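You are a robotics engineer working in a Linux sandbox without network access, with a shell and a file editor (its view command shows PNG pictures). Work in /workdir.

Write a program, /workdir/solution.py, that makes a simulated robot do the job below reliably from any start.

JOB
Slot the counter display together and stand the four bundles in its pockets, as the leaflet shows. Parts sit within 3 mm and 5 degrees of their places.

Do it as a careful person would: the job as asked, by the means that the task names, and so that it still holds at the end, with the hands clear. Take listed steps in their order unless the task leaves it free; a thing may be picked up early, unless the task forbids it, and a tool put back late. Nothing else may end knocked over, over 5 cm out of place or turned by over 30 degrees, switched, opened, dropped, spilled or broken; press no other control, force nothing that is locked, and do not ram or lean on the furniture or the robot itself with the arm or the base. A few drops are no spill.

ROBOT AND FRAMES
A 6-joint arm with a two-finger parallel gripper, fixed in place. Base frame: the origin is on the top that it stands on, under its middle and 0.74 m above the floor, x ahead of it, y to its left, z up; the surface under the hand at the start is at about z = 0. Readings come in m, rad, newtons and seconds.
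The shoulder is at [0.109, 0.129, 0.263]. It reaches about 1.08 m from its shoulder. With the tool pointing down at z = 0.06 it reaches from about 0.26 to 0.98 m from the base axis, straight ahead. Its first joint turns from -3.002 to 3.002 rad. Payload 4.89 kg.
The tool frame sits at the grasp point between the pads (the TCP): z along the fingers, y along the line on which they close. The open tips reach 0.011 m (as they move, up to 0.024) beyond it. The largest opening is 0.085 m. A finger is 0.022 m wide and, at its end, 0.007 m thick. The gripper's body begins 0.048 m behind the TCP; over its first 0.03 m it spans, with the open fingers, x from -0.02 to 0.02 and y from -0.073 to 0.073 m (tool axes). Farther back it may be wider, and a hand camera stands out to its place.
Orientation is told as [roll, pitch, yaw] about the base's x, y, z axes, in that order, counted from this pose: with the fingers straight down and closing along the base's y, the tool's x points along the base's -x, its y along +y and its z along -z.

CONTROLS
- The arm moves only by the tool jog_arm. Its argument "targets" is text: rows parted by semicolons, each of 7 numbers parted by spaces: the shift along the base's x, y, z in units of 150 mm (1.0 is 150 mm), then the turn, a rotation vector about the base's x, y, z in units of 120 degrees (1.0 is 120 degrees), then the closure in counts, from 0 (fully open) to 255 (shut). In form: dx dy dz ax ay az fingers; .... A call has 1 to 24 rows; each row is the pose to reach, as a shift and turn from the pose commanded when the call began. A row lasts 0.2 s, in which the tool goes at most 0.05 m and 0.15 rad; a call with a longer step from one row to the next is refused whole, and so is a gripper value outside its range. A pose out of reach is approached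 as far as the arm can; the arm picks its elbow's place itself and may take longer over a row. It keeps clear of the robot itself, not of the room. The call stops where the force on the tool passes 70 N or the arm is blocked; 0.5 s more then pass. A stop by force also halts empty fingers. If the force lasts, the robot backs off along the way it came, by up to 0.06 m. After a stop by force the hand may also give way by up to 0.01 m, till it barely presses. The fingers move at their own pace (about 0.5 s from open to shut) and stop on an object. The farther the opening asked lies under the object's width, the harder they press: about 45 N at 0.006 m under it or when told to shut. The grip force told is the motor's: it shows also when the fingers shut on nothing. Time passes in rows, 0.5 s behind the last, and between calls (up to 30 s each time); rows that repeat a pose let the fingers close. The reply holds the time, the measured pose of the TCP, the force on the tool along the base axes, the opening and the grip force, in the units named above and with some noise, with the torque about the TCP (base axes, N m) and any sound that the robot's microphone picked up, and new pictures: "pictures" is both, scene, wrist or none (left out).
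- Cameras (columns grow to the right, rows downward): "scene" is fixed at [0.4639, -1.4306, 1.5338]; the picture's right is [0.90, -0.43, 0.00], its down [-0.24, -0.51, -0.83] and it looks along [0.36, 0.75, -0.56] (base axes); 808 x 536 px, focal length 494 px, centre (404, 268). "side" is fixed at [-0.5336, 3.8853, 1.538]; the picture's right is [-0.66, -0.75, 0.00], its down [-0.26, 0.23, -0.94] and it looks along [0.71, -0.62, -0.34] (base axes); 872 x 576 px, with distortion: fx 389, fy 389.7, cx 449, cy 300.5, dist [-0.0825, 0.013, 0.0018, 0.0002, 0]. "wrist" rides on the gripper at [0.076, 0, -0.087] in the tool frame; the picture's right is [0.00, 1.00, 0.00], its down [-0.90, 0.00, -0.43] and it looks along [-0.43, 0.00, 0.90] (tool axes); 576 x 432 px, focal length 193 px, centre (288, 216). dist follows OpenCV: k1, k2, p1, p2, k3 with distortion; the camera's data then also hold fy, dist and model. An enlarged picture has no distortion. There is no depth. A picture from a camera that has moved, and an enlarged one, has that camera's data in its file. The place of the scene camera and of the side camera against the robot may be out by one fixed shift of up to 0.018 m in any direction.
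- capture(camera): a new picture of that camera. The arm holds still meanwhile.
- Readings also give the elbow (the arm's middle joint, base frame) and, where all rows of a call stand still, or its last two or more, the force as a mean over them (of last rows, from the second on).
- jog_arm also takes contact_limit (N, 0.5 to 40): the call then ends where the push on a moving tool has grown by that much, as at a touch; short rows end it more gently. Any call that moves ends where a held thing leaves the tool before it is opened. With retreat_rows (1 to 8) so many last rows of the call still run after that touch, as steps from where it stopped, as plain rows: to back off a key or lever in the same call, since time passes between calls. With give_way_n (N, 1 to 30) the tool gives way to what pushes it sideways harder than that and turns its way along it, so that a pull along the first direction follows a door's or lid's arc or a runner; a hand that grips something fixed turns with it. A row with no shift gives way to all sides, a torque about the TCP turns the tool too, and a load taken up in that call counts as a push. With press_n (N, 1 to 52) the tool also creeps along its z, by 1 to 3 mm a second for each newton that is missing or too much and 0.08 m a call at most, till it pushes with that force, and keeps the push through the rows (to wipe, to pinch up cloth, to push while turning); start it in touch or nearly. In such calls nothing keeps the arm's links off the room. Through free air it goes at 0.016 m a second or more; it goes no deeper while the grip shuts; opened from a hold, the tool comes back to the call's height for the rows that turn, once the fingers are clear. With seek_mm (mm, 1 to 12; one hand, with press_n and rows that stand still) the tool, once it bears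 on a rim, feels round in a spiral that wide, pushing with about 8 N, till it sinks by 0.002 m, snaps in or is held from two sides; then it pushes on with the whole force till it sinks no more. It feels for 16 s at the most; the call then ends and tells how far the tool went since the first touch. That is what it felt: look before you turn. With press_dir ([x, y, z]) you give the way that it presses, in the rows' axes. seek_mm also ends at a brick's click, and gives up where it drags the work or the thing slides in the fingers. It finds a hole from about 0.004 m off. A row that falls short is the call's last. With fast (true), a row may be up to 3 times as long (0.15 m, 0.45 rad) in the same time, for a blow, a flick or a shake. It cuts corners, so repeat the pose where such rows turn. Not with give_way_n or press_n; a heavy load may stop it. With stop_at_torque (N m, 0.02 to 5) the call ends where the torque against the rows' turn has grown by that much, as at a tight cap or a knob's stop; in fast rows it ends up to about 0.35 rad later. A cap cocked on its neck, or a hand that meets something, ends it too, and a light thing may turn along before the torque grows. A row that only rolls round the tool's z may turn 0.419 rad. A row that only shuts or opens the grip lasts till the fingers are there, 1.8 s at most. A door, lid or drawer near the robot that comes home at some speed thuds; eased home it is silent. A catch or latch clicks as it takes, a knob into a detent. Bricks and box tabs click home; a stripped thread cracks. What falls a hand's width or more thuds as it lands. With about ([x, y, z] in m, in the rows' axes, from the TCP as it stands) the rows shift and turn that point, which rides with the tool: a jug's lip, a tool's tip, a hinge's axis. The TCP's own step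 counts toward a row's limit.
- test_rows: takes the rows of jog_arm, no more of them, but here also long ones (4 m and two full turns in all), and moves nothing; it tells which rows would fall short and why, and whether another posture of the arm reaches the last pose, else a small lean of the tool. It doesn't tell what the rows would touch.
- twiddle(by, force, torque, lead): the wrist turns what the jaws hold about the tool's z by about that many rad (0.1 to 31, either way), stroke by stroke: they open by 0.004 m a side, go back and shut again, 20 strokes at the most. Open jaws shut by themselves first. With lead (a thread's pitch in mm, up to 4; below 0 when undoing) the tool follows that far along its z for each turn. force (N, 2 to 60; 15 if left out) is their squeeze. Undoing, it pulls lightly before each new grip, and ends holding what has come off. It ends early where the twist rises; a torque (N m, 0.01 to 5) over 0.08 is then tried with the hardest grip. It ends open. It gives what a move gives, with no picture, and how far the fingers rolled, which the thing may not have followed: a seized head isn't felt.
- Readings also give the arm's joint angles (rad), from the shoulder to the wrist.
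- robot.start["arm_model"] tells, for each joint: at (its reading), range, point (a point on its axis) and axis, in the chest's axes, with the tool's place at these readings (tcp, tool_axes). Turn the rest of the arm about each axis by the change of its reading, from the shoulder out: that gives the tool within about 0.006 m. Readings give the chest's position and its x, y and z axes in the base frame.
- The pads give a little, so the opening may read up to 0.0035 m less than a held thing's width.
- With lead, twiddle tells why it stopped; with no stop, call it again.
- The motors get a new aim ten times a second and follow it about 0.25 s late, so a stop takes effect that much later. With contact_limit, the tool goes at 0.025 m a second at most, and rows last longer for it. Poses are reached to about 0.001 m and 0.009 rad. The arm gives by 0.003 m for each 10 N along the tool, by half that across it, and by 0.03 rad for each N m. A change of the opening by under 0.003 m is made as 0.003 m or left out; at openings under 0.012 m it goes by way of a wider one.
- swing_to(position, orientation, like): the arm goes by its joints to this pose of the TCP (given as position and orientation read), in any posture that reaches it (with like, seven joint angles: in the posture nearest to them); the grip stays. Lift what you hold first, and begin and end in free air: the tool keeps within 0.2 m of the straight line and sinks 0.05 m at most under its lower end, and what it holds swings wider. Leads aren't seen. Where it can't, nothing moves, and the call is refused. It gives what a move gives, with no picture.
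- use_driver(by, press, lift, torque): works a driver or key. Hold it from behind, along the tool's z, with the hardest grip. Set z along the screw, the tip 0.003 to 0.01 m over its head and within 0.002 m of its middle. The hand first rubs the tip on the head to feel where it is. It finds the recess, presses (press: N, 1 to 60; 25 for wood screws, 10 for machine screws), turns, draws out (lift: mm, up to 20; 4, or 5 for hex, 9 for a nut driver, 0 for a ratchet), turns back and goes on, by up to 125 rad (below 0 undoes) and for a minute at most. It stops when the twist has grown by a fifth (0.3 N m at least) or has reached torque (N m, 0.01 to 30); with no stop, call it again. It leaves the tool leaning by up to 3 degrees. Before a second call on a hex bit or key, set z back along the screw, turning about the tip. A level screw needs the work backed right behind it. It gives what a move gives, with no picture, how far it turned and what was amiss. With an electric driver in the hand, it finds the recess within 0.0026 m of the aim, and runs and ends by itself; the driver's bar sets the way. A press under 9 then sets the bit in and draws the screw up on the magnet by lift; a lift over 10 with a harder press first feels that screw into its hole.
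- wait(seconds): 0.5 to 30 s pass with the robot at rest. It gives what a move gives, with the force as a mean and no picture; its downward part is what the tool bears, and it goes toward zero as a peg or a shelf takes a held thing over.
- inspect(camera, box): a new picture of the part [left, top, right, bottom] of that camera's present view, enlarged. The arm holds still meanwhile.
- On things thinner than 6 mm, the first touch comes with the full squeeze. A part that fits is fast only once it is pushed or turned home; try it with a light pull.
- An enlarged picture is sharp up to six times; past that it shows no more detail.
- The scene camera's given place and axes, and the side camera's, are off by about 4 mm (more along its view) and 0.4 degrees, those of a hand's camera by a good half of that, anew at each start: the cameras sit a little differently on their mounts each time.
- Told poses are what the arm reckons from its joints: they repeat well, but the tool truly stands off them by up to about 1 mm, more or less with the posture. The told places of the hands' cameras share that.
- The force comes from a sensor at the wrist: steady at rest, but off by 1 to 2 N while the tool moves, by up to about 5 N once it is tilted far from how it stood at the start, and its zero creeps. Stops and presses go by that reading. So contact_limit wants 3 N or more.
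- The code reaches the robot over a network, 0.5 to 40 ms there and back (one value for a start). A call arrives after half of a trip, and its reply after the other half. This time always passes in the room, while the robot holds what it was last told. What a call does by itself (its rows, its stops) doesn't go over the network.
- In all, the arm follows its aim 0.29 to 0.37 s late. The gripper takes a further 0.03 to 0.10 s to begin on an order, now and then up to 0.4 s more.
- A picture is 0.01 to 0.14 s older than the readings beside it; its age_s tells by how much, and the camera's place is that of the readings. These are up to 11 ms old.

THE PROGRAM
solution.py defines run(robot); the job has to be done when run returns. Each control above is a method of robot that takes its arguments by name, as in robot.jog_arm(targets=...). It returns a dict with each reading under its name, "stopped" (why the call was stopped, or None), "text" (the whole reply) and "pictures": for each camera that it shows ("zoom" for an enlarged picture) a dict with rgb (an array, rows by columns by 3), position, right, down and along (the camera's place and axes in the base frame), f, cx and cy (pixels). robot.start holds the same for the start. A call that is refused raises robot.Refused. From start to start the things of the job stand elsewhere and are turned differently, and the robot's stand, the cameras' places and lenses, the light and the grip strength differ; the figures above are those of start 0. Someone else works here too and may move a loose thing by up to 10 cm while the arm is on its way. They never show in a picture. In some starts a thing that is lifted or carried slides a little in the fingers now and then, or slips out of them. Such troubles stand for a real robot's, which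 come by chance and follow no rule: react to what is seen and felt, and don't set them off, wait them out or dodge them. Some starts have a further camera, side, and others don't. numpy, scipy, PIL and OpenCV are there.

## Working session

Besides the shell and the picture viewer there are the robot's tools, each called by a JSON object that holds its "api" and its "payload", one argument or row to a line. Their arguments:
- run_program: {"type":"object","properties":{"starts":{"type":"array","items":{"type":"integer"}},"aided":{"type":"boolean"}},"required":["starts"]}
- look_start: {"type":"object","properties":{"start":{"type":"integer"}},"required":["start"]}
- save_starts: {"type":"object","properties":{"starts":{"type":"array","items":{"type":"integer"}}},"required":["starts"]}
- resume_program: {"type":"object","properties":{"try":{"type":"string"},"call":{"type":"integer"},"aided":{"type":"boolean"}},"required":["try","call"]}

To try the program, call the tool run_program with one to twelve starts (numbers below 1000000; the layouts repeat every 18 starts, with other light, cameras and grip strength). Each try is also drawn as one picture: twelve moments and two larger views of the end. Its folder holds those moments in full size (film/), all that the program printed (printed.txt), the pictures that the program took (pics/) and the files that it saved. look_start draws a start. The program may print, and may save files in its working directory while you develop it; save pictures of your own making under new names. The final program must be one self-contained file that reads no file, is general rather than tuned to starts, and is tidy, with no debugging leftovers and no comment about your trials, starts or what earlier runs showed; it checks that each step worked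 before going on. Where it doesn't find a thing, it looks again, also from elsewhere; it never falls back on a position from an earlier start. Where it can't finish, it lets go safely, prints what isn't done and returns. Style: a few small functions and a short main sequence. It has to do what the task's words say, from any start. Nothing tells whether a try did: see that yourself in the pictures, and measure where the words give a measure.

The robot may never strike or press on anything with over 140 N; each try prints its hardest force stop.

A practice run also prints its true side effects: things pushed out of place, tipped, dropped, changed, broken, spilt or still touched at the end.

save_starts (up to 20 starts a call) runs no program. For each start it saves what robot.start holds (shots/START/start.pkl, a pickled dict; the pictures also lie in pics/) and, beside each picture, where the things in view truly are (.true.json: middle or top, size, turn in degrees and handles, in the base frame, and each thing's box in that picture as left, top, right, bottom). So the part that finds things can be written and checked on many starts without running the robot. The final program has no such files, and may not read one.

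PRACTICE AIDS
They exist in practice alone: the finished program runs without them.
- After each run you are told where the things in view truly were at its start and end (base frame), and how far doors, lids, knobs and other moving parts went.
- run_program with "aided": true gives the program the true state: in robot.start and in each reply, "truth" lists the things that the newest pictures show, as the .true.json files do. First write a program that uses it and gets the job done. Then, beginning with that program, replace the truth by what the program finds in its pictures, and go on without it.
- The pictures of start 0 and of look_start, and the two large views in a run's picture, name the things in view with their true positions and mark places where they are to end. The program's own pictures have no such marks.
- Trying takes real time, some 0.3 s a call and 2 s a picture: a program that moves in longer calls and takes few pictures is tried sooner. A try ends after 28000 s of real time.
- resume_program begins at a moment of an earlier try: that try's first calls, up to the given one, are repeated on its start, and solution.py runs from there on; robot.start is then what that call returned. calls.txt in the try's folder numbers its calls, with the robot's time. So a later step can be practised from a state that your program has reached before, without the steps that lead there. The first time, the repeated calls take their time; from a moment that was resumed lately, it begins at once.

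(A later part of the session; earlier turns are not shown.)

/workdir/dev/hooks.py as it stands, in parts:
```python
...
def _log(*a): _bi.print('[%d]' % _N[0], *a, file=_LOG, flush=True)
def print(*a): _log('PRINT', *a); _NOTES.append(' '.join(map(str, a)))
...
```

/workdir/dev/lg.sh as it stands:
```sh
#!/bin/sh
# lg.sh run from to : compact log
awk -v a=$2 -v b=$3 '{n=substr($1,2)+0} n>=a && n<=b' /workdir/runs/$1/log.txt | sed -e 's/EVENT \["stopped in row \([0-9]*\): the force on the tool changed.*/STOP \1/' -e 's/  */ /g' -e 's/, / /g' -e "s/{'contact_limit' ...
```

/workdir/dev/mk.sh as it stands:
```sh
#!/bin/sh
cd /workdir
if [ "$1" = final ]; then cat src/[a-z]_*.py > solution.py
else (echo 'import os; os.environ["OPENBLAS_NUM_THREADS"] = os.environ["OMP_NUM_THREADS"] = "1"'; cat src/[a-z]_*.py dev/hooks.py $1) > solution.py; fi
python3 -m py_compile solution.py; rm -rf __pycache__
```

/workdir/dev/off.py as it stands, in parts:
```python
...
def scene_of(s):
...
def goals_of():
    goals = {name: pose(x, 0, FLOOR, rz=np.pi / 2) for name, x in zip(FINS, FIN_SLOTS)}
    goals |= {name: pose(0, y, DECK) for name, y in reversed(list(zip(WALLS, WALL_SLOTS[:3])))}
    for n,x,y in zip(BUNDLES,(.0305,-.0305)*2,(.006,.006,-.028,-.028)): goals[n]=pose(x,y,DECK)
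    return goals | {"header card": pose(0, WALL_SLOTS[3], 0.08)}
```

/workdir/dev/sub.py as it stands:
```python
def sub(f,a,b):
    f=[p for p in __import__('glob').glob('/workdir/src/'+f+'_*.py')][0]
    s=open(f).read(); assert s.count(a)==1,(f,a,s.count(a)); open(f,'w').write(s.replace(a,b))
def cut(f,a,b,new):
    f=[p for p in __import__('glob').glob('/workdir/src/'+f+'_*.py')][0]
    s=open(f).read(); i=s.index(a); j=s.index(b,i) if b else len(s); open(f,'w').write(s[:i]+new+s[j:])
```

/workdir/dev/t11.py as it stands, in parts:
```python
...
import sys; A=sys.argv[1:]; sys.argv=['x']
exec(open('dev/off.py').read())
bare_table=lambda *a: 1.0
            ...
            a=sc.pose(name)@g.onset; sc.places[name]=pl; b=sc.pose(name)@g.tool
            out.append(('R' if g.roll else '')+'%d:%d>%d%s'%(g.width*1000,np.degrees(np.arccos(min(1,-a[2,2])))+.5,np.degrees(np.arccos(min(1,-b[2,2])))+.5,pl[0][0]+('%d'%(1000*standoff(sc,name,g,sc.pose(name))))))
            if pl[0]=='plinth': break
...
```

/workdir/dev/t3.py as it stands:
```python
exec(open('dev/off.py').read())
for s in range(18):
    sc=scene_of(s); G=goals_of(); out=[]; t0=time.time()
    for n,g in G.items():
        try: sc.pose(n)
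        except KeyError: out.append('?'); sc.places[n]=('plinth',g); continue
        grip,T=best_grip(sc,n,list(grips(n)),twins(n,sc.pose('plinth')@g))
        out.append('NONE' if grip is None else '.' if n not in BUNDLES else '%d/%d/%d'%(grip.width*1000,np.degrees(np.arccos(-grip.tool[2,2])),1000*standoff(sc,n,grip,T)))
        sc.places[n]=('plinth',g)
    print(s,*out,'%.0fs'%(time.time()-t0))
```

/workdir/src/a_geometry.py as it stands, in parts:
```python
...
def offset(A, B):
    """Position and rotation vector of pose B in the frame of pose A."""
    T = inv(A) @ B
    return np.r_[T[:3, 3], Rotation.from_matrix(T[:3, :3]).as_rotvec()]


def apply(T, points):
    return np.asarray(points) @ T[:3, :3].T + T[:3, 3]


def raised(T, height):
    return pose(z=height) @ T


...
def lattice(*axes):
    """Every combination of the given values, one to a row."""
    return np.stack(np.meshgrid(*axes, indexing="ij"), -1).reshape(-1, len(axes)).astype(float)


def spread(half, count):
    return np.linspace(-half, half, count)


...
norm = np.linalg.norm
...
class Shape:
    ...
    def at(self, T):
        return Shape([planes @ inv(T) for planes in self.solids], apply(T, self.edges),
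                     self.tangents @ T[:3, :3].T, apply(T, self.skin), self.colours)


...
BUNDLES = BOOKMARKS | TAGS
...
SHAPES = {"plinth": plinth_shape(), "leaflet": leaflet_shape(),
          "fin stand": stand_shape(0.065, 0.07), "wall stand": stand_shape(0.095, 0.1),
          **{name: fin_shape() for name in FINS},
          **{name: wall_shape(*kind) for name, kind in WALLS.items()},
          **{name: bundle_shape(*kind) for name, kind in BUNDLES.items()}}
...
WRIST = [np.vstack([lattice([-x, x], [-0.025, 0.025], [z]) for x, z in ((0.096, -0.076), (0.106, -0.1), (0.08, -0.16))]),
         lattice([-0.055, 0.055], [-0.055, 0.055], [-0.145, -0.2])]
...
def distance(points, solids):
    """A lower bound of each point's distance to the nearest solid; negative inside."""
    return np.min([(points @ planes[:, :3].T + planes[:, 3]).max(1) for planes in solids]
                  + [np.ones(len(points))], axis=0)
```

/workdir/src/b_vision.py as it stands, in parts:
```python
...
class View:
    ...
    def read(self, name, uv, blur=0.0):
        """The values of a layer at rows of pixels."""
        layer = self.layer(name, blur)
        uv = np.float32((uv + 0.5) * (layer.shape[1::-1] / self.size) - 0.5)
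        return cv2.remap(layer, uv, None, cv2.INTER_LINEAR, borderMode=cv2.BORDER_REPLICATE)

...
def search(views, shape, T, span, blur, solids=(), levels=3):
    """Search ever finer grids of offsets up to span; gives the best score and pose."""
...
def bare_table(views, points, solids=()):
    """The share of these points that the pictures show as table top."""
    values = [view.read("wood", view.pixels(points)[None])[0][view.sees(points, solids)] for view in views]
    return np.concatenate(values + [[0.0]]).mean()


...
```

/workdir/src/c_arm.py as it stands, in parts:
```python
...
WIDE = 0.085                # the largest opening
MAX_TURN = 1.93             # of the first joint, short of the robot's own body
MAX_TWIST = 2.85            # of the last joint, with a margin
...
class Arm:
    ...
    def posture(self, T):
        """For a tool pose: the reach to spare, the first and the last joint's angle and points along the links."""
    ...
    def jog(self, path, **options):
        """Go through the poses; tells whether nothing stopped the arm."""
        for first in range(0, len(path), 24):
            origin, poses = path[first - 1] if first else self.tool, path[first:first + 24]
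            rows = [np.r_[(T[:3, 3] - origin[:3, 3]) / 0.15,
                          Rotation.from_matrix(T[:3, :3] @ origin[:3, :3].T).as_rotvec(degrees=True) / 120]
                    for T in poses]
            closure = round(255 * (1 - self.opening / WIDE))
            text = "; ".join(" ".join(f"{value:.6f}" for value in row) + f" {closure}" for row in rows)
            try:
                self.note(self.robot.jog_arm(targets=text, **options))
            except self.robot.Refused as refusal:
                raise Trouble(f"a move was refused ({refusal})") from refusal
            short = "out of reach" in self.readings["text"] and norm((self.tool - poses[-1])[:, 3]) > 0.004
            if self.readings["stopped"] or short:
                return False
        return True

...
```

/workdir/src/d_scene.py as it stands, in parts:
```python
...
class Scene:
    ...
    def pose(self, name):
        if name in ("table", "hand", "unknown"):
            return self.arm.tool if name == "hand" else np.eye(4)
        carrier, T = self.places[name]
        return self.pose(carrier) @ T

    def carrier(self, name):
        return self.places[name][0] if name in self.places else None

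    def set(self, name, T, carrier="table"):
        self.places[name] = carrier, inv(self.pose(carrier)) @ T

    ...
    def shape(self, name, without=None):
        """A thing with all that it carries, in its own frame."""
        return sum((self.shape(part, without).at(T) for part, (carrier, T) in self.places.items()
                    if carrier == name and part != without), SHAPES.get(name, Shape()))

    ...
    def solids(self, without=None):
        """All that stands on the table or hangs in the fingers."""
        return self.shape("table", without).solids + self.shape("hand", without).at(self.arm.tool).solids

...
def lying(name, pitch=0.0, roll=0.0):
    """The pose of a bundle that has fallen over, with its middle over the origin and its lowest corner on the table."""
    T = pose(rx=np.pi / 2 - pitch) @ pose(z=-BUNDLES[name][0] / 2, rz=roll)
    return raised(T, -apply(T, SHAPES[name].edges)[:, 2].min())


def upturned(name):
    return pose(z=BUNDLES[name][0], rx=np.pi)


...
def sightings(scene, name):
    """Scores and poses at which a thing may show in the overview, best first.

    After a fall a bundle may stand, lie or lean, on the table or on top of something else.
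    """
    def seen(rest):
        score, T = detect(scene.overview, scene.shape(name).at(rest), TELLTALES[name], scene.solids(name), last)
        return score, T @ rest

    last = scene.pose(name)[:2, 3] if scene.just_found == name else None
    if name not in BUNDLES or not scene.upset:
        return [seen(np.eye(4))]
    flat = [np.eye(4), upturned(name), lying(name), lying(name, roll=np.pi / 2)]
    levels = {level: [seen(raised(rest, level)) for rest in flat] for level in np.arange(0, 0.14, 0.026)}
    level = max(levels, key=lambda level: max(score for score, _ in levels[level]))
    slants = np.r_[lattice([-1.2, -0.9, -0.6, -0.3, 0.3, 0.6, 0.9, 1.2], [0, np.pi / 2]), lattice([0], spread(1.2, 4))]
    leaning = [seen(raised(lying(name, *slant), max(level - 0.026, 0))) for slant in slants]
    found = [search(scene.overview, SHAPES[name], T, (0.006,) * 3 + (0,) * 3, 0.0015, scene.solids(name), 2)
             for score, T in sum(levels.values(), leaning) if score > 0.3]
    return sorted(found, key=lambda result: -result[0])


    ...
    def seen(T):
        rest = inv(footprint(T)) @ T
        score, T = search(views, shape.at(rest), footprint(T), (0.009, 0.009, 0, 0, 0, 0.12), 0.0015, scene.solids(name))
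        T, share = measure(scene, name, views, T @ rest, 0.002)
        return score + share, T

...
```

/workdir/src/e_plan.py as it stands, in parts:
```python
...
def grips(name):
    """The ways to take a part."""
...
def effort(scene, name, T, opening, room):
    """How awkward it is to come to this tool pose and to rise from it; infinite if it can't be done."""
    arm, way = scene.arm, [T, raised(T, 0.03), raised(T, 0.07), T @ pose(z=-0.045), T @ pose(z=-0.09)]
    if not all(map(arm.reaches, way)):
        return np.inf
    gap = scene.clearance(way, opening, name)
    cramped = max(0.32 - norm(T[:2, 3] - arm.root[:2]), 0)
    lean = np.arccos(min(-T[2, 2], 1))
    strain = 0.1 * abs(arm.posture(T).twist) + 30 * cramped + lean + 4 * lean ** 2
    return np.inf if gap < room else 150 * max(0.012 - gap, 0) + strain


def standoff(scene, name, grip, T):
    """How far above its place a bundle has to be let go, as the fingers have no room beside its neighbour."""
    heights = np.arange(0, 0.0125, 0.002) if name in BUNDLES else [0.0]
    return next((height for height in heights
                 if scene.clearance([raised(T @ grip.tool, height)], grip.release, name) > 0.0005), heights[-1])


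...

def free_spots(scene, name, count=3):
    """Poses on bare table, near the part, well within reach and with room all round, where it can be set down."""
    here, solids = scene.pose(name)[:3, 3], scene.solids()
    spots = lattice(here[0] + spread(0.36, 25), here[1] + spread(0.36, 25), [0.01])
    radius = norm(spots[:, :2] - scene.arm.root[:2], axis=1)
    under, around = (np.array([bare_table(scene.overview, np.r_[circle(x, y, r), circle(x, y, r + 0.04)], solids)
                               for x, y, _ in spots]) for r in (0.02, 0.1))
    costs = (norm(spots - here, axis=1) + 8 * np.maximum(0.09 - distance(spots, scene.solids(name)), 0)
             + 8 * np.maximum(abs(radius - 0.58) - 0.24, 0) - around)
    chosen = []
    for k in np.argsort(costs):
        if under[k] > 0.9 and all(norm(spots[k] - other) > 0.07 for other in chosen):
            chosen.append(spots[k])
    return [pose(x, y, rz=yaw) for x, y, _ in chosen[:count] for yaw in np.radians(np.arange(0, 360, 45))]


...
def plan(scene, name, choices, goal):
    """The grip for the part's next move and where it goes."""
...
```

```bash
cd /workdir && python3 - <<'E'
exec(open('dev/sub.py').read())
sub('c','MAX_TURN = 1.93 ','MAX_TURN = 1.85 ')
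sub('c','''            short = "out of reach" in self.readings["text"] and norm((self.tool - poses[-1])[:, 3]) > 0.004
            if self.readings["stopped"] or short:
''','''            short = norm(offset(self.tool, poses[-1]) * (1, 1, 1, 0.1, 0.1, 0.1)) > 0.004
            if self.readings["stopped"] or (short and "out of reach" in self.readings["text"]):
''')
sub('e','''    strain = 0.1 * abs(arm.posture(T).twist) + 30 * cramped + lean + 4 * lean ** 2
    return np.inf if gap < room else 150 * max(0.012 - gap, 0) + strain
''','''    strain = 0.1 * abs(arm.posture(T).twist) + 30 * cramped + lean + 4 * lean ** 2
    low = np.array([(x, y, 0) for x, y, z in apply(T, WRIST[0]) if z < 0.08])
    clutter = 1 - bare_table(scene.overview, low, scene.solids()) if len(low) else 0
    return np.inf if gap < room else 150 * max(0.012 - gap, 0) + strain + 8 * clutter
''')
sub('e','''    radius = norm(spots[:, :2] - scene.arm.root[:2], axis=1)
''','''    ahead, left = (spots[:, :2] - scene.arm.root[:2]).T
''')
sub('e','''    costs = (norm(spots - here, axis=1) + 8 * np.maximum(0.09 - distance(spots, scene.solids(name)), 0)
             + 8 * np.maximum(abs(radius - 0.58) - 0.24, 0) - around)
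''','''    excess = [0.09 - distance(spots, scene.solids(name)), abs(np.hypot(ahead, left) - 0.58) - 0.24, 0.1 - ahead]
    costs = norm(spots - here, axis=1) + 8 * np.maximum(excess, 0).sum(0) - around
''')
E
tail -22 runs/021_start50/log.txt | cut -c1-220; ls runs/021_start50/film
```

```text
[434] > find ['yellow tags'] -0.7466165882352117
[435]    . jog_arm 15  t 701.4 [0.5833, -0.2504, 0.5001] [-0.002, -0.126, -0.45] F [-0.3, 0.0, -0.4] [0.01, -0.06, -0.01] o 0.054 0.0 
[436]    . wait 1  t 702.4 [0.5832, -0.2507, 0.5] [0.001, -0.124, -0.452] F [-0.3, 0.2, -0.6] [-0.03, -0.05, -0.01] o 0.054 0.1 
[438]    . jog_arm 8  t 704.7 [0.545, -0.4489, 0.5001] [0.001, -0.12, -0.738] F [-0.2, 0.4, -0.3] [-0.06, -0.01, -0.02] o 0.054 0.0 
[439]    . wait 1  t 705.7 [0.5451, -0.4486, 0.5003] [0.001, -0.122, -0.738] F [-0.3, 0.7, -0.1] [-0.1, -0.01, -0.02] o 0.054 0.0 
[441]    . jog_arm 8  t 708.1 [0.3505, -0.5019, 0.5003] [0.0, -0.117, -1.05] F [0.0, 0.4, -0.4] [-0.05, 0.01, -0.03] o 0.054 0.1 
[442]    . wait 1  t 709.1 [0.3509, -0.5019, 0.5002] [0.0, -0.117, -1.05] F [0.1, 0.2, -0.2] [0.0, 0.03, -0.03] o 0.054 0.0 
[443]  fit#965 measure yellow tags score 0.56 share 0.46 pose [ 519.   -497.83   48.55  158.1   -73.15   30.57] d [-2.71 -1.18  3.02 -1.69  1.5  -5.97]
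[443]  fit#966 measure yellow tags score 0.55 share 0.63 pose [ 607.96 -484.89   -2.78   54.35    0.06  -83.78] d [ 0.56 -3.75 -2.11 -1.27 -1.66 -1.24]
[443]  fit#967 measure yellow tags score 0.55 share 0.61 pose [ 575.56 -492.03   69.44 -178.51   -4.59   12.69] d [-0.51  2.52  4.56  1.39  4.62  2.38]
[443]  fit#968 measure yellow tags score 0.52 share 0.54 pose [ 540.73 -480.14  142.86  177.76    0.26   10.57] d [-1.34 -1.22 -8.46 -2.24 -0.26 -0.11]
[443]  fit#969 measure yellow tags score 0.51 share 0.55 pose [ 558.79 -476.76   84.26  158.78   -0.41  -31.85] d [-0.82 -1.    0.95  0.03  0.42  0.06]
[443]  fit#970 measure yellow tags score 0.51 share 0.46 pose [ 523.71 -497.71   77.99 -178.36  -53.82    9.49] d [ 3.24  2.97  0.11  2.69 -1.81 -0.71]
[443]  fit#971 measure yellow tags score 0.51 share 0.68 pose [ 412.97 -414.05   13.62   -0.87  -73.58 -162.51] d [-1.17 -0.62 -1.   -0.62 -0.77  0.07]
[443]  fit#972 measure yellow tags score 0.51 share 0.73 pose [ 525.69 -482.4    89.68    4.6    -0.12 -169.71] d [-1.06  4.05  3.28  4.6  -0.23 -2.69]
[443]  fit#973 measure yellow tags score 0.51 share 0.61 pose [ 523.12 -484.42   65.7     1.5     0.67 -169.58] d [1.15 0.96 5.3  1.49 0.68 0.17]
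[443]  fit#974 measure yellow tags score 0.51 share 0.62 pose [ 520.99 -477.16   97.24    1.51   -0.22 -170.02] d [ 1.54  0.47  1.64  1.52 -0.17  4.11]
[443] > plan yellow tags
[443] TROUBLE plan there is no way to grip the yellow tags
[443] PRINT Stopped: there is no way to grip the yellow tags.
[444]    . jog_arm 3  t 740.4 [0.3506, -0.5018, 0.5496] [-0.002, -0.117, -1.05] F [-0.2, 0.4, -0.5] [-0.05, -0.01, -0.01] o 0.054 0.1 
[444] PRINT Not in place: header card, yellow tags
00_0s.png
01_31s.png
02_83s.png
03_106s.png
04_131s.png
05_166s.png
06_222s.png
07_278s.png
08_347s.png
09_431s.png
10_575s.png
11_740s.png
```

```bash
cd /workdir && dev/lg.sh 021_start50 425 434 200 | grep -v "fit#" | tail -22; python3 dev/rec.py 021_start50 966 2>&1 | tail -2
```

```text
[427] TRUTH gift tag bundle (0.647 -0.619 0.04) -139.0 0
[428] . jog_arm 4 [0.6479 -0.619 0.1113] [0.0 0.0 -0.852] F [0.0 0.8 -1.3] [-0.1 0.0 -0.02] o 0.05 28.4 
[428] TRUTH gift tag bundle (0.648 -0.619 0.065) -139.0 0
[428] > put yellow tags plinth
[429] . jog_arm 12 [0.5611 -0.4722 0.2512] [-0.002 0.0 -1.162] F [-0.2 0.0 -0.7] [0.0 -0.05 0.0] o 0.05 28.0 
[429] TRUTH gift tag bundle (0.561 -0.472 0.205) -157.0 0
[430] . wait 1 [0.5611 -0.4723 0.251] [-0.002 0.0 -1.162] F [-0.4 0.1 -0.7] [-0.01 -0.07 0.0] o 0.05 27.9 
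[430] DROP yellow tags
[431] . jog_arm 3 [0.5486 -0.4518 0.2511] [-0.002 0.0 -1.162] F [0.1 0.3 -0.3] [-0.04 0.01 -0.02] o 0.06 0.1 
[431] TRUTH bookmark bundle (0.478 -0.467 0.086) -164.0 1
[431] TRUTH high wall (0.514 -0.475 0.071) -164.0 1
[431] TRUTH gift tag bundle (0.541 -0.478 0.142) -160.0 40
[431] TRUTH bookmark bundle (0.539 -0.449 0.086) 16.0 0
[432] . jog_arm 3 [0.5486 -0.4518 0.2511] [-0.002 0.0 -1.162] F [0.0 0.2 -0.1] [-0.01 0.01 -0.02] o 0.0432 0.0 
[432] TROUBLE put the part slipped out of the fingers
[432] PRINT Trying again: the part slipped out of the fingers.
[432] > recover yellow tags
[433] . jog_arm 3 [0.5486 -0.4518 0.2511] [-0.002 0.0 -1.162] F [0.1 0.1 -0.3] [-0.01 0.01 -0.03] o 0.054 0.0 
[434] . jog_arm 5 [0.5485 -0.4516 0.3009] [-0.002 0.0 -1.162] F [-0.5 0.4 -0.6] [-0.05 -0.07 -0.02] o 0.054 0.0 
[434] > look_for yellow tags
[434] > find ['yellow tags'] -0.7466165882352117
[434] > find ['yellow tags'] -0.7466165882352117
```

View /workdir/v/a.png

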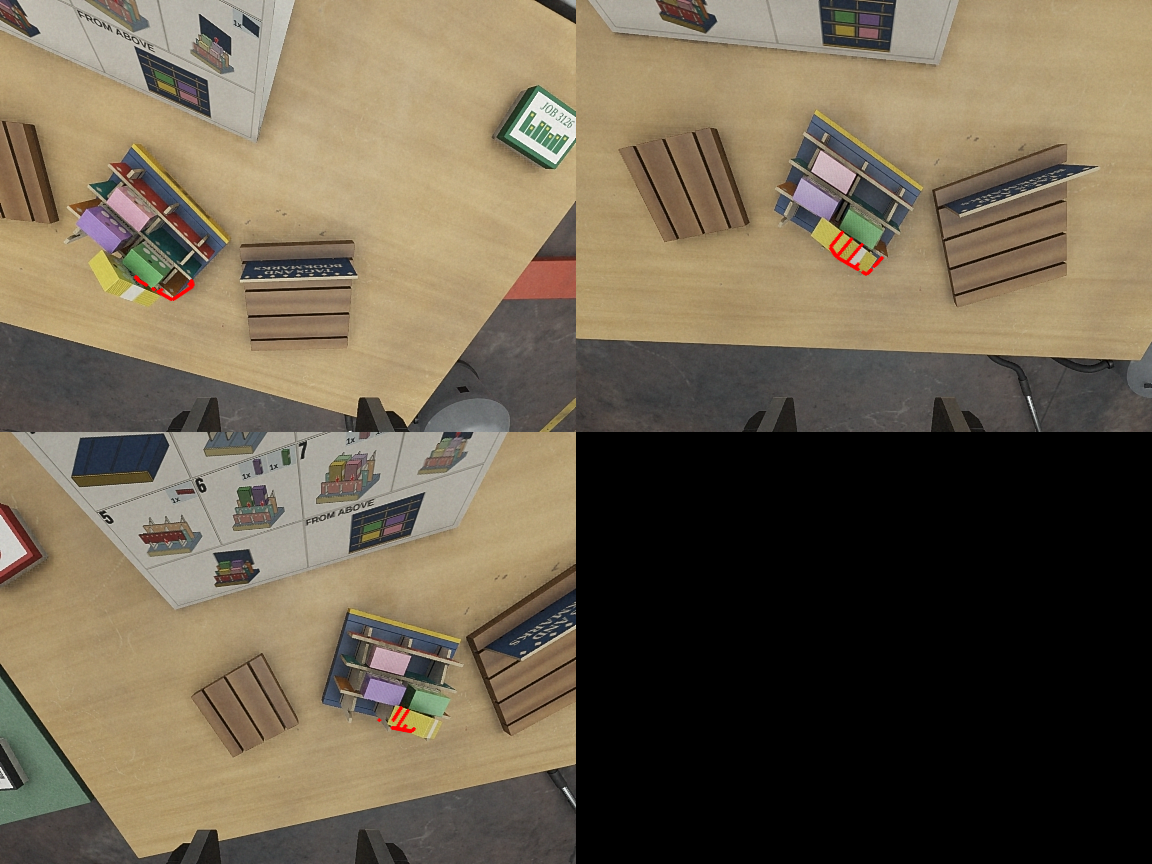

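```bash
cd /workdir && python3 - <<'E'
exec(open('dev/sub.py').read())
cut('d','    flat = [np.eye(4), upturned','    return sorted(found','''    slants = np.r_[lattice(spread(1.2, 9), [0, np.pi / 2]), lattice([0], spread(1.2, 4))]
    rests = [np.eye(4), upturned(name)] + [lying(name, *slant) for slant in slants]
    rough = [seen(raised(rest, level)) for rest in rests for level in np.arange(0, 0.14, 0.026)]
    found = [search(scene.overview, SHAPES[name], T, (0.009,) * 3 + (0,) * 3, 0.002, scene.solids(name), 2)
             for score, T in rough if score > 0.3]
''')
E
(python3 dev/t13.py 021_start50 > /tmp/a.txt 2>&1 &) ; timeout 570 python3 dev/t13.py 021_start52; cat /tmp/a.txt
```

```text
52 380 pink True [ 0.151 -0.694  0.04 ] tilt 0 1.54/0.83 next 1.41/0.75  (0.151, -0.693, 0.04) -109.0 0 99s
52 405 pink True [ 0.31  -0.631  0.066] tilt 0 1.66/0.88 next 1.58/0.86  (0.31, -0.631, 0.066) -153.0 0 120s
52 460 yell True [ 0.735 -0.595  0.015] tilt 88 1.71/0.90 next 1.40/0.76  (0.735, -0.594, 0.013) -157.0 90 123s
52 503 yell True [ 0.439 -0.451  0.013] tilt 88 1.64/0.84 next 1.35/0.70  (0.438, -0.45, 0.013) 131.0 90 130s
50 338 pink True [ 0.487 -0.578  0.04 ] tilt 0 1.52/0.87 next 1.46/0.86  (0.487, -0.579, 0.04) 160.0 0 126s
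50 434 yell True [ 0.541 -0.478  0.142] tilt 39 1.54/0.93 next 1.23/0.64  (0.541, -0.478, 0.142) -160.0 40 158s
```

```bash
cd /workdir && cat > dev/t15.py <<'E'
exec(open('dev/off.py').read())
bare_table=lambda *a: 1.0
sc=scene_of(50%18); G=goals_of(); name='yellow tags'
for n in list(G)[:list(G).index(name)]: sc.places[n]='plinth',G[n]
for sg in (1,-1):
    sc.set(name,pose(0.541,-0.478,0.142,rz=np.radians(-164))@pose(ry=sg*.69)@pose(z=-.04)); out=[]
    for k in range(6):
        try: g,pl=plan(sc,name,grips(name),G[name])
        except Trouble: out.append('NONE'); break
        a=sc.pose(name)@g.onset; sc.places[name]=pl; b=sc.pose(name)@g.tool
        out.append(('R' if g.roll else '')+'%d:%d>%d%s'%(g.width*1000,np.degrees(np.arccos(min(1,-a[2,2])))+.5,np.degrees(np.arccos(min(1,-b[2,2])))+.5,pl[0][0]+('%d'%(1000*standoff(sc,name,g,sc.pose(name))))))
        if pl[0]=='plinth': break
    print(out)
E
(python3 dev/t15.py > /tmp/a.txt 2>&1; python3 dev/t11.py 5 0 18 >> /tmp/a.txt 2>&1 &) ; timeout 400 python3 dev/t3.py; sleep 150; cat /tmp/a.txt
```

```text
0 . . . . . . 26/0/0 26/0/0 50/14/0 50/0/10 . 9s
1 . . . . . . 50/30/0 26/14/0 50/0/0 50/0/10 . 12s
2 . . . . . . 26/0/0 26/0/0 50/0/0 50/0/10 . 12s
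3 . . . . . . 26/0/0 26/0/0 50/0/0 NONE . 7s
4 . . . . . . 26/0/0 26/0/0 50/0/0 NONE . 8s
5 . . . . . . 26/0/0 26/0/0 50/14/0 50/0/10 . 8s
6 . . . . . . 26/0/0 26/0/0 50/0/0 50/0/10 . 13s
7 . . . . . . 26/0/0 26/0/0 50/0/0 NONE . 8s
8 . . . . . . 26/0/0 26/0/0 50/0/0 50/0/10 . 12s
9 . . . . . . 26/0/0 26/0/0 50/0/0 50/0/10 . 12s
10 . . . . . . 26/0/0 26/0/0 50/0/0 50/0/10 . 11s
11 . . . . . . 26/0/0 26/14/0 50/0/0 50/0/10 . 14s
12 . . . . . . 26/0/0 26/14/0 50/0/0 50/14/12 . 9s
13 . . . . . . 26/0/0 26/0/0 50/0/0 ? . 6s
14 . . . . . . 26/0/0 26/0/0 50/0/0 50/0/10 . 14s
15 . . . . . . 26/0/0 26/0/0 50/0/0 50/0/10 . 12s
16 . . . . . . 26/0/0 26/0/0 50/0/0 50/0/10 . 9s
17 . . . . . . 26/0/0 26/0/0 50/0/0 50/0/10 . 8s
['50:40>0p10']
['50:40>0p10']
0 pink N r0.63 gap12 50:0>0p0 2s
0 yell S r0.45 gap9 R26:23>0t0 26:45>45t0 50:0>0p10 12s
1 pink F r0.86 gap58 50:34>56t0 50:0>0p0 8s
1 yell F r0.87 gap10 50:0>0t0 50:45>45t0 50:0>0p10 17s
2 pink F r0.88 gap77 50:0>0t0 50:45>45t0 50:0>0p0 12s
2 yell N r0.86 gap139 50:0>0p10 3s
3 pink F r0.65 gap54 50:34>56t0 50:0>0p0 8s
3 yell F r0.88 gap22 50:34>56t0 50:0>0p10 8s
4 pink F r0.85 gap48 50:45>45t0 50:0>0p0 12s
4 yell F r0.81 gap71 50:45>45t0 50:0>0p10 11s
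5 pink F r0.92 gap18 50:34>56t0 50:0>0p0 6s
5 yell N r0.63 gap50 50:0>0p10 5s
6 pink N r0.72 gap9 50:0>0p0 3s
6 yell F r0.68 gap11 50:0>0t0 50:45>45t0 50:0>0p10 14s
7 pink F r0.91 gap95 50:30>60t0 50:0>0p0 12s
7 yell N r0.86 gap20 50:0>0p10 3s
8 pink N r0.79 gap40 50:0>0p0 3s
8 yell U r0.90 gap62 26:0>0t0 26:0>0t0 26:0>0t0 26:0>0t0 26:0>0t0 26:0>0t0 16s
9 pink F r0.55 gap6 50:0>0t0 50:45>45t0 50:0>0p0 9s
9 yell U r0.79 gap18 26:45>45t0 26:45>45t0 50:0>0p10 16s
10 pink F r0.84 gap103 50:0>0t0 50:30>60t0 50:0>0p0 9s
10 yell F r0.79 gap23 50:34>56t0 50:0>0p10 7s
11 pink S r0.80 gap52 26:0>0t0 26:45>45t0 50:0>0p0 12s
11 yell S r0.79 gap23 26:34>56t0 50:0>0p10 5s
12 pink F r0.83 gap151 50:0>0t0 50:45>45t0 50:0>0p0 6s
12 yell F r0.96 gap108 80:17>17t0 50:45>45t0 50:0>0p10 8s
13 pink S r0.73 gap6 R26:11>0t0 26:34>56t0 50:0>0p0 15s
14 pink U r0.74 gap35 50:0>0t0 26:45>45t0 26:45>45t0 50:0>0p0 22s
14 yell F r0.57 gap3 50:0>0t0 50:45>45t0 50:0>0p10 16s
15 pink N r0.71 gap45 50:0>0p0 4s
15 yell F r0.70 gap27 50:0>0t0 50:45>45t0 50:0>0p10 13s
16 pink U r0.91 gap49 26:56>34t0 26:34>56t0 50:0>0p0 20s
16 yell U r0.76 gap41 R50:59>34t0 50:45>45t0 50:0>0p10 11s
```

```bash
cd /workdir && python3 - <<'E'
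exec(open('dev/sub.py').read())
sub('e','def free_spots(scene, name, count=3):','def free_spots(scene, name, count=5):')
E
(python3 dev/t11.py 6 0 18 > /tmp/a.txt 2>&1 &) ; timeout 570 python3 dev/t11.py 5 0 10 | tail -6; sleep 200; cat /tmp/a.txt
```

```text
7 pink F r0.91 gap95 50:30>60t0 50:0>0p0 16s
7 yell N r0.86 gap20 50:0>0p10 3s
8 pink N r0.79 gap40 50:0>0p0 3s
8 yell U r0.90 gap62 26:56>34t0 26:45>45t0 50:0>0p10 24s
9 pink F r0.55 gap6 50:0>0t0 50:45>45t0 50:0>0p0 12s
9 yell U r0.79 gap18 26:45>45t0 26:45>45t0 50:0>0p10 23s
0 pink U r0.74 gap2 50:0>0t0 26:45>45t0 26:45>45t0 50:0>0p0 34s
0 yell F r0.74 gap58 50:0>0t0 50:45>45t0 50:0>0p10 23s
1 pink N r0.87 gap73 50:0>0p0 2s
1 yell F r0.91 gap107 50:30>60t0 50:0>0p10 8s
2 pink F r0.84 gap45 50:0>0t0 50:45>45t0 50:0>0p0 24s
2 yell U r0.73 gap29 50:45>45t0 50:45>45t0 50:0>0p10 25s
3 pink N r0.64 gap15 50:15>15p0 2s
3 yell F r0.87 gap39 50:45>45t0 50:0>0p10 16s
4 pink F r0.84 gap57 50:0>0t0 50:45>45t0 50:0>0p0 17s
4 yell F r0.94 gap146 50:45>45t0 50:0>0p10 15s
5 pink F r0.98 gap98 50:30>60t0 50:0>0p0 18s
5 yell S r0.76 gap6 26:45>45t0 50:0>0p10 11s
6 pink F r0.79 gap15 50:30>60t0 50:0>0p0 15s
6 yell S r0.59 gap7 26:45>45t0 50:0>0p10 7s
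7 pink S r0.83 gap49 26:0>0t0 26:34>56t0 50:0>0p0 21s
7 yell F r0.93 gap72 50:17>17t0 50:30>60t0 50:15>15p12 13s
8 pink U r0.76 gap6 50:0>0t0 26:0>0t0 R50:56>34t0 50:45>45t0 50:0>0p0 44s
8 yell F r0.69 gap1 80:17>17t0 50:45>45t0 50:0>0p10 31s
9 pink F r0.82 gap31 50:0>0t0 50:45>45t0 50:15>15p0 23s
9 yell F r0.86 gap30 50:0>0t0 50:45>45t0 50:0>0p10 20s
10 pink F r0.84 gap94 50:0>0t0 50:45>45t0 50:0>0p0 10s
10 yell U r0.77 gap96 26:45>45t0 26:45>45t0 50:0>0p10 25s
11 pink F r0.80 gap37 50:0>0t0 50:45>45t0 50:0>0p0 14s
11 yell N r0.74 gap0 50:0>0p10 4s
12 pink S r0.87 gap123 26:34>56t0 50:0>0p0 10s
12 yell F r0.90 gap70 50:17>17t0 50:45>45t0 50:0>0p10 13s
13 pink S r0.78 gap46 26:0>0t0 26:45>45t0 50:0>0p0 18s
```

```bash
cd /workdir && cat > dev/x_move.py <<'E'
_RNG = [None]
def _shift(scene, name):
    if _RNG[0] is None: _RNG[0] = np.random.default_rng(int(scene.arm.lens['rgb'].sum()))
    r = _RNG[0]
    for _ in range(50):
        a, d = r.uniform(0, 6.28), r.choice([r.uniform(.005, .03), r.uniform(.03, .1), r.uniform(.06, .1)])
        T = pose(d * np.cos(a), d * np.sin(a)) @ scene.pose(name) @ pose(rz=r.uniform(-.3, .3) * r.integers(2))
        if distance(scene.shape(name).at(T).edges, scene.shape('table', name).solids).min() > .01:
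            scene.set(name, T); _NOTES.append('MOVE[%d] %s %.0fmm' % (_N[0], name, d * 1000)); _log('MOVE', name, d); return
_take0, _put0, _DONE = take, put, set()
def take(scene, name, grip):
    if _RNG[0] is None: _RNG[0] = np.random.default_rng(int(scene.arm.lens['rgb'].sum()))
    if name not in _DONE and _RNG[0].random() < .3: _shift(scene, name if name in BUNDLES else scene.carrier(name))
    _DONE.add(name)
    return _take0(scene, name, grip)
def put(scene, name, grip, carrier, goal):
    if carrier == 'plinth' and _RNG[0].random() < .2: _shift(scene, 'plinth')
    return _put0(scene, name, grip, carrier, goal)
E
dev/mk.sh dev/x_move.py
```

```text
(no output)
```

{"api": "run_program", "payload": {
  "starts": [33,38,39,40,41,42],
  "aided": true
}}

```text
start 33: the program ran to its end; ended at 752 s after 500 calls; force stops 0; side effects: none; picture: runs/022_start33/film.png
truly, at the start (base frame, m): display plinth middle [0.371, -0.481, 0.014], turned -98.0 degrees; side fin middle [0.153, -0.636, 0.069], turned 155.0 degrees; side fin middle [0.172, -0.595, 0.069], turned 155.0 degrees; side fin middle [0.191, -0.554, 0.069], turned 155.0 degrees; low wall middle [0.556, -0.309, 0.035], turned 42.0 degrees; middle wall middle [0.523, -0.272, 0.044], turned 42.0 degrees; high wall middle [0.489, -0.234, 0.053], turned 42.0 degrees; header card middle [0.456, -0.197, 0.065], turned 42.0 degrees; gift tag bundle middle [0.32, -0.671, 0.04], turned -21.0 degrees; gift tag bundle middle [0.267, -0.785, 0.04], turned -81.0 degrees; bookmark bundle middle [0.126, -0.828, 0.058], turned -146.0 degrees; bookmark bundle middle [0.045, -0.719, 0.058], turned -106.0 degrees; display leaflet middle [0.167, -0.233, 0.133], turned 36.0 degrees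; panel stand middle [0.506, -0.253, 0.013], turned 42.0 degrees; panel stand middle [0.172, -0.595, 0.013], turned 155.0 degrees
truly, at the end (base frame, m): display plinth middle [0.371, -0.481, 0.014], turned -98.0 degrees; side fin middle [0.365, -0.542, 0.069], turned -8.0 degrees; side fin middle [0.373, -0.482, 0.069], turned -8.0 degrees; side fin middle [0.382, -0.422, 0.069], turned -8.0 degrees; low wall middle [0.329, -0.475, 0.054], turned 82.0 degrees; middle wall middle [0.363, -0.48, 0.062], turned -98.0 degrees; high wall middle [0.396, -0.485, 0.071], turned -98.0 degrees; header card middle [0.422, -0.49, 0.135], turned -98.0 degrees; gift tag bundle middle [0.35, -0.448, 0.068], turned 81.0 degrees; gift tag bundle middle [0.342, -0.508, 0.068], turned -98.0 degrees; bookmark bundle middle [0.384, -0.453, 0.086], turned -98.0 degrees; bookmark bundle middle [0.375, -0.513, 0.086], turned -98.0 degrees; panel stand middle [0.506, -0.253, 0.013], turned 42.0 degrees; panel stand middle [0.172, -0.596, 0.013], turned 155.0 degrees; display leaflet middle [0.169, -0.236, 0.133], turned 35.0 degrees
935s cpu 75; plan RLRL; MOVE[79] fin stand 31mm; F[94] fin stand; T[94] the fin stand had to be looked for again; MOVE[135] fin stand 44mm; F[149] fin stand; T[149] the fin stand had to be looked for again; MOVE[264] wall stand 5mm; F[278] wall stand; T[278] the wall stand had to be looked for again; MOVE[349] green bookmarks 75mm; F[363] green bookmarks; T[363] the green bookmarks had to be looked for again; MOVE[394] pink tags 14mm; T[398] the pink tags had to be looked for again; The display is complete.

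start 38: the program ran to its end; ended at 743 s after 495 calls; force stops 0; side effects: none; picture: runs/022_start38/film.png
truly, at the start (base frame, m): display plinth middle [0.47, -0.455, 0.014], turned -38.0 degrees; side fin middle [0.264, -0.597, 0.069], turned 159.0 degrees; side fin middle [0.28, -0.555, 0.069], turned 159.0 degrees; side fin middle [0.297, -0.514, 0.069], turned 159.0 degrees; low wall middle [0.745, -0.271, 0.035], turned 53.0 degrees; middle wall middle [0.705, -0.241, 0.044], turned 53.0 degrees; high wall middle [0.664, -0.211, 0.053], turned 53.0 degrees; header card middle [0.624, -0.181, 0.065], turned 53.0 degrees; gift tag bundle middle [0.511, -0.706, 0.04], turned -130.0 degrees; gift tag bundle middle [0.337, -0.775, 0.04], turned -160.0 degrees; bookmark bundle middle [0.372, -0.677, 0.058], turned 114.0 degrees; bookmark bundle middle [0.628, -0.386, 0.058], turned 112.0 degrees; card box middle [-0.063, -0.516, 0.018], turned 53.0 degrees; panel stand middle [0.28, -0.555, 0.013], turned 159.0 degrees
truly, at the end (base frame, m): display plinth middle [0.47, -0.456, 0.014], turned -38.0 degrees; side fin middle [0.521, -0.491, 0.069], turned 52.0 degrees; side fin middle [0.473, -0.454, 0.069], turned 52.0 degrees; side fin middle [0.425, -0.416, 0.069], turned 52.0 degrees; low wall middle [0.445, -0.489, 0.053], turned -38.0 degrees; middle wall middle [0.466, -0.462, 0.062], turned -38.0 degrees; high wall middle [0.487, -0.435, 0.072], turned 142.0 degrees; header card middle [0.503, -0.415, 0.135], turned -38.0 degrees; gift tag bundle middle [0.431, -0.456, 0.068], turned 143.0 degrees; gift tag bundle middle [0.48, -0.494, 0.068], turned 142.0 degrees; bookmark bundle middle [0.452, -0.43, 0.086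], turned 142.0 degrees; bookmark bundle middle [0.5, -0.467, 0.086], turned 142.0 degrees; display leaflet middle [0.332, -0.166, 0.133], turned 40.0 degrees; panel stand middle [0.684, -0.226, 0.013], turned 53.0 degrees; panel stand middle [0.28, -0.555, 0.013], turned 159.0 degrees
975s cpu 79; plan RLRL; MOVE[44] fin stand 27mm; F[59] fin stand; T[59] the fin stand had to be looked for again; MOVE[70] plinth 80mm; F[82] plinth; MOVE[151] fin stand 25mm; F[166] fin stand; T[166] the fin stand had to be looked for again; MOVE[197] wall stand 63mm; F[211] wall stand; T[211] the wall stand had to be looked for again; MOVE[292] plinth 80mm; F[304] plinth; The display is complete.

start 39: the program ran to its end; ended at 818 s after 536 calls; force stops 0; side effects: none; picture: runs/022_start39/film.png
truly, at the start (base frame, m): display plinth middle [0.395, -0.573, 0.014], turned -60.0 degrees; side fin middle [0.186, -0.721, 0.069], turned 122.0 degrees; side fin middle [0.225, -0.697, 0.069], turned 122.0 degrees; side fin middle [0.263, -0.674, 0.069], turned 122.0 degrees; low wall middle [0.764, -0.431, 0.035], turned 49.0 degrees; middle wall middle [0.726, -0.398, 0.044], turned 49.0 degrees; high wall middle [0.688, -0.365, 0.053], turned 49.0 degrees; header card middle [0.651, -0.333, 0.065], turned 49.0 degrees; gift tag bundle middle [0.56, -0.492, 0.04], turned -177.0 degrees; gift tag bundle middle [0.286, -0.919, 0.04], turned 113.0 degrees; bookmark bundle middle [0.181, -0.84, 0.058], turned 34.0 degrees; bookmark bundle middle [0.317, -0.83, 0.058], turned 128.0 degrees; display leaflet middle [0.252, -0.374, 0.133], turned 47.0 degrees; panel stand middle [0.707, -0.382, 0.013], turned 49.0 degrees
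truly, at the end (base frame, m): display plinth middle [0.395, -0.573, 0.014], turned -60.0 degrees; side fin middle [0.428, -0.625, 0.069], turned 30.0 degrees; side fin middle [0.397, -0.572, 0.069], turned 30.0 degrees; side fin middle [0.367, -0.519, 0.069], turned 30.0 degrees; low wall middle [0.358, -0.594, 0.053], turned -60.0 degrees; middle wall middle [0.388, -0.577, 0.062], turned -60.0 degrees; high wall middle [0.417, -0.56, 0.072], turned -60.0 degrees; header card middle [0.44, -0.548, 0.135], turned -60.0 degrees; gift tag bundle middle [0.358, -0.559, 0.068], turned -60.0 degrees; gift tag bundle middle [0.389, -0.615, 0.068], turned 120.0 degrees; bookmark bundle middle [0.387, -0.542, 0.086], turned -60.0 degrees; bookmark bundle middle [0.418, -0.595, 0.086], turned 120.0 degrees; display leaflet middle [0.252, -0.374, 0.133], turned 47.0 degrees; panel stand middle [0.224, -0.697, 0.013], turned 122.0 degrees; panel stand middle [0.708, -0.382, 0.013], turned 49.0 degrees
1041s cpu 95; plan RLRL; MOVE[208] plinth 90mm; F[220] plinth; MOVE[301] green bookmarks 12mm; T[305] the green bookmarks had to be looked for again; MOVE[335] pink tags 53mm; F[349] pink tags; T[349] the pink tags had to be looked for again; MOVE[381] plinth 29mm; F[395] plinth; T[404] the part slipped out of the fingers; MOVE[424] yellow tags 15mm; T[428] the yellow tags had to be looked for again; MOVE[439] plinth 65mm; F[453] plinth; Not in place: pink tags

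start 40: the program ran to its end; ended at 806 s after 526 calls; force stops 0; side effects: none; picture: runs/022_start40/film.png
truly, at the start (base frame, m): display plinth middle [0.519, -0.471, 0.014], turned -69.0 degrees; side fin middle [0.288, -0.6, 0.069], turned 138.0 degrees; side fin middle [0.318, -0.567, 0.069], turned 138.0 degrees; side fin middle [0.348, -0.533, 0.069], turned 138.0 degrees; low wall middle [0.734, -0.349, 0.035], turned 17.0 degrees; middle wall middle [0.72, -0.302, 0.044], turned 17.0 degrees; high wall middle [0.705, -0.254, 0.053], turned 17.0 degrees; header card middle [0.69, -0.206, 0.065], turned 17.0 degrees; gift tag bundle middle [0.649, -0.57, 0.04], turned -178.0 degrees; gift tag bundle middle [0.501, -0.792, 0.04], turned 118.0 degrees; bookmark bundle middle [0.427, -0.744, 0.058], turned 13.0 degrees; bookmark bundle middle [0.608, -0.645, 0.058], turned 35.0 degrees; display leaflet middle [0.259, -0.309, 0.133], turned 49.0 degrees; panel stand middle [0.318, -0.567, 0.013], turned 138.0 degrees; panel stand middle [0.712, -0.278, 0.013], turned 17.0 degrees
truly, at the end (base frame, m): display plinth middle [0.519, -0.471, 0.014], turned -69.0 degrees; side fin middle [0.544, -0.528, 0.069], turned 21.0 degrees; side fin middle [0.522, -0.471, 0.069], turned 21.0 degrees; side fin middle [0.501, -0.414, 0.069], turned 21.0 degrees; low wall middle [0.48, -0.487, 0.053], turned 111.0 degrees; middle wall middle [0.512, -0.475, 0.062], turned -69.0 degrees; high wall middle [0.544, -0.463, 0.071], turned 111.0 degrees; header card middle [0.568, -0.454, 0.135], turned -69.0 degrees; gift tag bundle middle [0.485, -0.452, 0.068], turned -69.0 degrees; gift tag bundle middle [0.507, -0.509, 0.068],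 turned -69.0 degrees; bookmark bundle middle [0.517, -0.439, 0.086], turned -69.0 degrees; bookmark bundle middle [0.539, -0.497, 0.086], turned 111.0 degrees; panel stand middle [0.712, -0.278, 0.013], turned 17.0 degrees; panel stand middle [0.318, -0.566, 0.013], turned 138.0 degrees; display leaflet middle [0.259, -0.309, 0.133], turned 49.0 degrees
1042s cpu 90; plan RLRL; MOVE[40] fin stand 23mm; F[55] fin stand; T[55] the fin stand had to be looked for again; MOVE[85] fin stand 75mm; F[99] fin stand; T[99] the fin stand had to be looked for again; MOVE[129] fin stand 17mm; F[143] fin stand; T[143] the fin stand had to be looked for again; MOVE[198] wall stand 78mm; F[212] wall stand; T[212] the wall stand had to be looked for again; MOVE[278] wall stand 98mm; F[291] wall stand; T[291] the wall stand had to be looked for again; MOVE[454] plinth 82mm; F[466] plinth; The display is complete.

start 41: the program ran to its end; ended at 1010 s after 647 calls; force stops 0; side effects: none; picture: runs/022_start41/film.png
truly, at the start (base frame, m): display plinth middle [0.49, -0.544, 0.014], turned -94.0 degrees; side fin middle [0.277, -0.808, 0.069], turned 147.0 degrees; side fin middle [0.302, -0.771, 0.069], turned 147.0 degrees; side fin middle [0.327, -0.733, 0.069], turned 147.0 degrees; low wall middle [0.756, -0.439, 0.035], turned 20.0 degrees; middle wall middle [0.739, -0.392, 0.044], turned 20.0 degrees; high wall middle [0.722, -0.345, 0.053], turned 20.0 degrees; header card middle [0.705, -0.298, 0.065], turned 20.0 degrees; gift tag bundle middle [0.466, -0.833, 0.04], turned -162.0 degrees; gift tag bundle middle [0.339, -0.63, 0.04], turned 95.0 degrees; bookmark bundle middle [0.095, -0.602, 0.058], turned 94.0 degrees; bookmark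 bundle middle [0.206, -0.878, 0.058], turned 72.0 degrees; card box middle [-0.134, -0.658, 0.018], turned 53.0 degrees
truly, at the end (base frame, m): display plinth middle [0.49, -0.545, 0.014], turned -94.0 degrees; side fin middle [0.489, -0.606, 0.069], turned -4.0 degrees; side fin middle [0.493, -0.546, 0.069], turned -4.0 degrees; side fin middle [0.497, -0.485, 0.069], turned -4.0 degrees; low wall middle [0.448, -0.542, 0.053], turned -94.0 degrees; middle wall middle [0.482, -0.545, 0.062], turned -94.0 degrees; high wall middle [0.516, -0.547, 0.071], turned -94.0 degrees; header card middle [0.542, -0.55, 0.135], turned -94.0 degrees; gift tag bundle middle [0.467, -0.513, 0.068], turned -94.0 degrees; gift tag bundle middle [0.462, -0.574, 0.068], turned 86.0 degrees; bookmark bundle middle [0.501, -0.515, 0.086], turned 86.0 degrees; bookmark bundle middle [0.497, -0.576, 0.086], turned 86.0 degrees; panel stand middle [0.731, -0.369, 0.013], turned 20.0 degrees; display leaflet middle [0.33, -0.296, 0.133], turned 44.0 degrees; panel stand middle [0.302, -0.771, 0.013], turned 147.0 degrees
1334s cpu 204; plan RLRL; MOVE[54] plinth 6mm; F[67] plinth; MOVE[139] fin stand 98mm; F[154] fin stand; T[154] the fin stand had to be looked for again; MOVE[164] plinth 38mm; F[178] plinth; MOVE[228] plinth 9mm; F[240] plinth; MOVE[328] purple bookmarks 67mm; F[342] purple bookmarks; T[342] the purple bookmarks had to be looked for again; MOVE[378] green bookmarks 76mm; F[392] green bookmarks; T[392] the green bookmarks had to be looked for again; MOVE[402] plinth 11mm; T[403] the part slipped out of the fingers; F[414] green bookmarks; F[479] plinth; MOVE[510] plinth 35mm; F[522] plinth; MOVE[588] plinth 75mm; F[600] plinth; The display is complete.

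start 42: the program ran to its end; ended at 787 s after 516 calls; force stops 0; side effects: none; picture: runs/022_start42/film.png
truly, at the start (base frame, m): display plinth middle [0.555, -0.46, 0.014], turned -19.0 degrees; side fin middle [0.242, -0.584, 0.069], turned 143.0 degrees; side fin middle [0.27, -0.548, 0.069], turned 143.0 degrees; side fin middle [0.297, -0.512, 0.069], turned 143.0 degrees; low wall middle [0.707, -0.268, 0.035], turned 44.0 degrees; middle wall middle [0.672, -0.231, 0.044], turned 44.0 degrees; high wall middle [0.638, -0.195, 0.053], turned 44.0 degrees; header card middle [0.603, -0.159, 0.065], turned 44.0 degrees; gift tag bundle middle [0.459, -0.758, 0.04], turned -97.0 degrees; gift tag bundle middle [0.452, -0.602, 0.04], turned 177.0 degrees; bookmark bundle middle [0.151, -0.633, 0.058], turned 1.0 degrees; bookmark bundle middle [0.646, -0.591, 0.058], turned -85.0 degrees; display leaflet middle [0.327, -0.189, 0.133], turned 42.0 degrees; panel stand middle [0.655, -0.213, 0.013], turned 44.0 degrees; panel stand middle [0.27, -0.548, 0.013], turned 143.0 degrees
truly, at the end (base frame, m): display plinth middle [0.555, -0.46, 0.014], turned -19.0 degrees; side fin middle [0.613, -0.477, 0.069], turned 71.0 degrees; side fin middle [0.556, -0.457, 0.069], turned 71.0 degrees; side fin middle [0.498, -0.438, 0.069], turned 71.0 degrees; low wall middle [0.542, -0.5, 0.053], turned 161.0 degrees; middle wall middle [0.552, -0.468, 0.062], turned 161.0 degrees; high wall middle [0.563, -0.436, 0.071], turned -19.0 degrees; header card middle [0.571, -0.411, 0.135], turned 161.0 degrees; gift tag bundle middle [0.518, -0.473, 0.068], turned 161.0 degrees; gift tag bundle middle [0.576, -0.493, 0.068],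 turned 161.0 degrees; bookmark bundle middle [0.528, -0.442, 0.086], turned 161.0 degrees; bookmark bundle middle [0.586, -0.462, 0.086], turned -19.0 degrees; panel stand middle [0.655, -0.213, 0.013], turned 44.0 degrees; display leaflet middle [0.327, -0.189, 0.133], turned 42.0 degrees; panel stand middle [0.269, -0.549, 0.013], turned 143.0 degrees
1027s cpu 84; plan RLRL; MOVE[205] wall stand 14mm; F[218] wall stand; T[218] the wall stand had to be looked for again; MOVE[229] plinth 46mm; F[241] plinth; MOVE[276] wall stand 90mm; F[289] wall stand; T[289] the wall stand had to be looked for again; MOVE[331] plinth 37mm; F[343] plinth; MOVE[460] wall stand 84mm; F[473] wall stand; T[473] the wall stand had to be looked for again; The display is complete.
```

```bash
cd /workdir && grep -n "TRUTH display leaflet" runs/022_start33/log.txt; for r in runs/02[12]_* runs/019_*; do echo $r $(grep -c "TRUTH display leaflet" $r/log.txt) $(grep -c "leant on" $r/log.txt); done; grep -h "MISFIT.*\(tags\|bookmarks\)" runs/02[12]_*/log.txt runs/019*/log.txt | python3 -c "
import sys,re,numpy as np,collections
D=collections.defaultdict(list)
for l in sys.stdin:
    m=re.search(r'MISFIT (.*) \[(.*)\]',l)
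    if m: v=np.array(m[2].split(),float); D[m[1]].append(round(np.hypot(*v[:2]),1))
for k in D: print(k,*sorted(D[k]))"
```

```text
14:[1]    TRUTH display leaflet (0.167, -0.233, 0.133) 36.0 0
672:[374]    TRUTH display leaflet (0.169, -0.236, 0.133) 35.0 0
runs/021_start45 1 0
runs/021_start46 1 0
runs/021_start47 1 0
runs/021_start50 1 0
runs/021_start51 2 2
runs/021_start52 1 0
runs/022_start33 2 1
runs/022_start38 1 0
runs/022_start39 1 0
runs/022_start40 1 0
runs/022_start41 1 0
runs/022_start42 1 0
runs/019_start44 1 0
runs/019_start45 1 0
runs/019_start46 1 0
runs/019_start47 1 0
runs/019_start48 1 0
runs/019_start49 1 6
purple bookmarks 0.1 0.2 0.2 0.2 0.3 0.3 0.4 0.4 0.5 0.5 0.5 0.5 0.5 0.6 0.6 0.6 0.6 0.7 0.7 0.8 0.8 0.9 1.0 1.0 1.1 1.2 1.3 1.4 1.7
green bookmarks 0.2 0.3 0.3 0.4 0.4 0.4 0.4 0.5 0.5 0.5 0.6 0.7 0.7 0.8 0.8 0.8 0.8 0.9 1.0 1.0 1.1 1.1 1.1 1.1 1.2 1.2 1.4 1.4 2.3
pink tags 0.2 0.2 0.3 0.3 0.3 0.4 0.5 0.7 0.7 0.8 0.8 1.0 1.0 1.0 1.1 1.1 1.1 1.2 1.3 1.4 1.5 1.5 2.5 2.8 3.1 3.3 3.4 3.4 3.5 3.8
yellow tags 0.0 0.2 0.3 0.4 0.4 0.5 0.6 0.7 0.8 0.9 0.9 1.0 1.1 1.2 1.3 1.4 1.5 1.5 1.9 2.1 2.3 2.6
```

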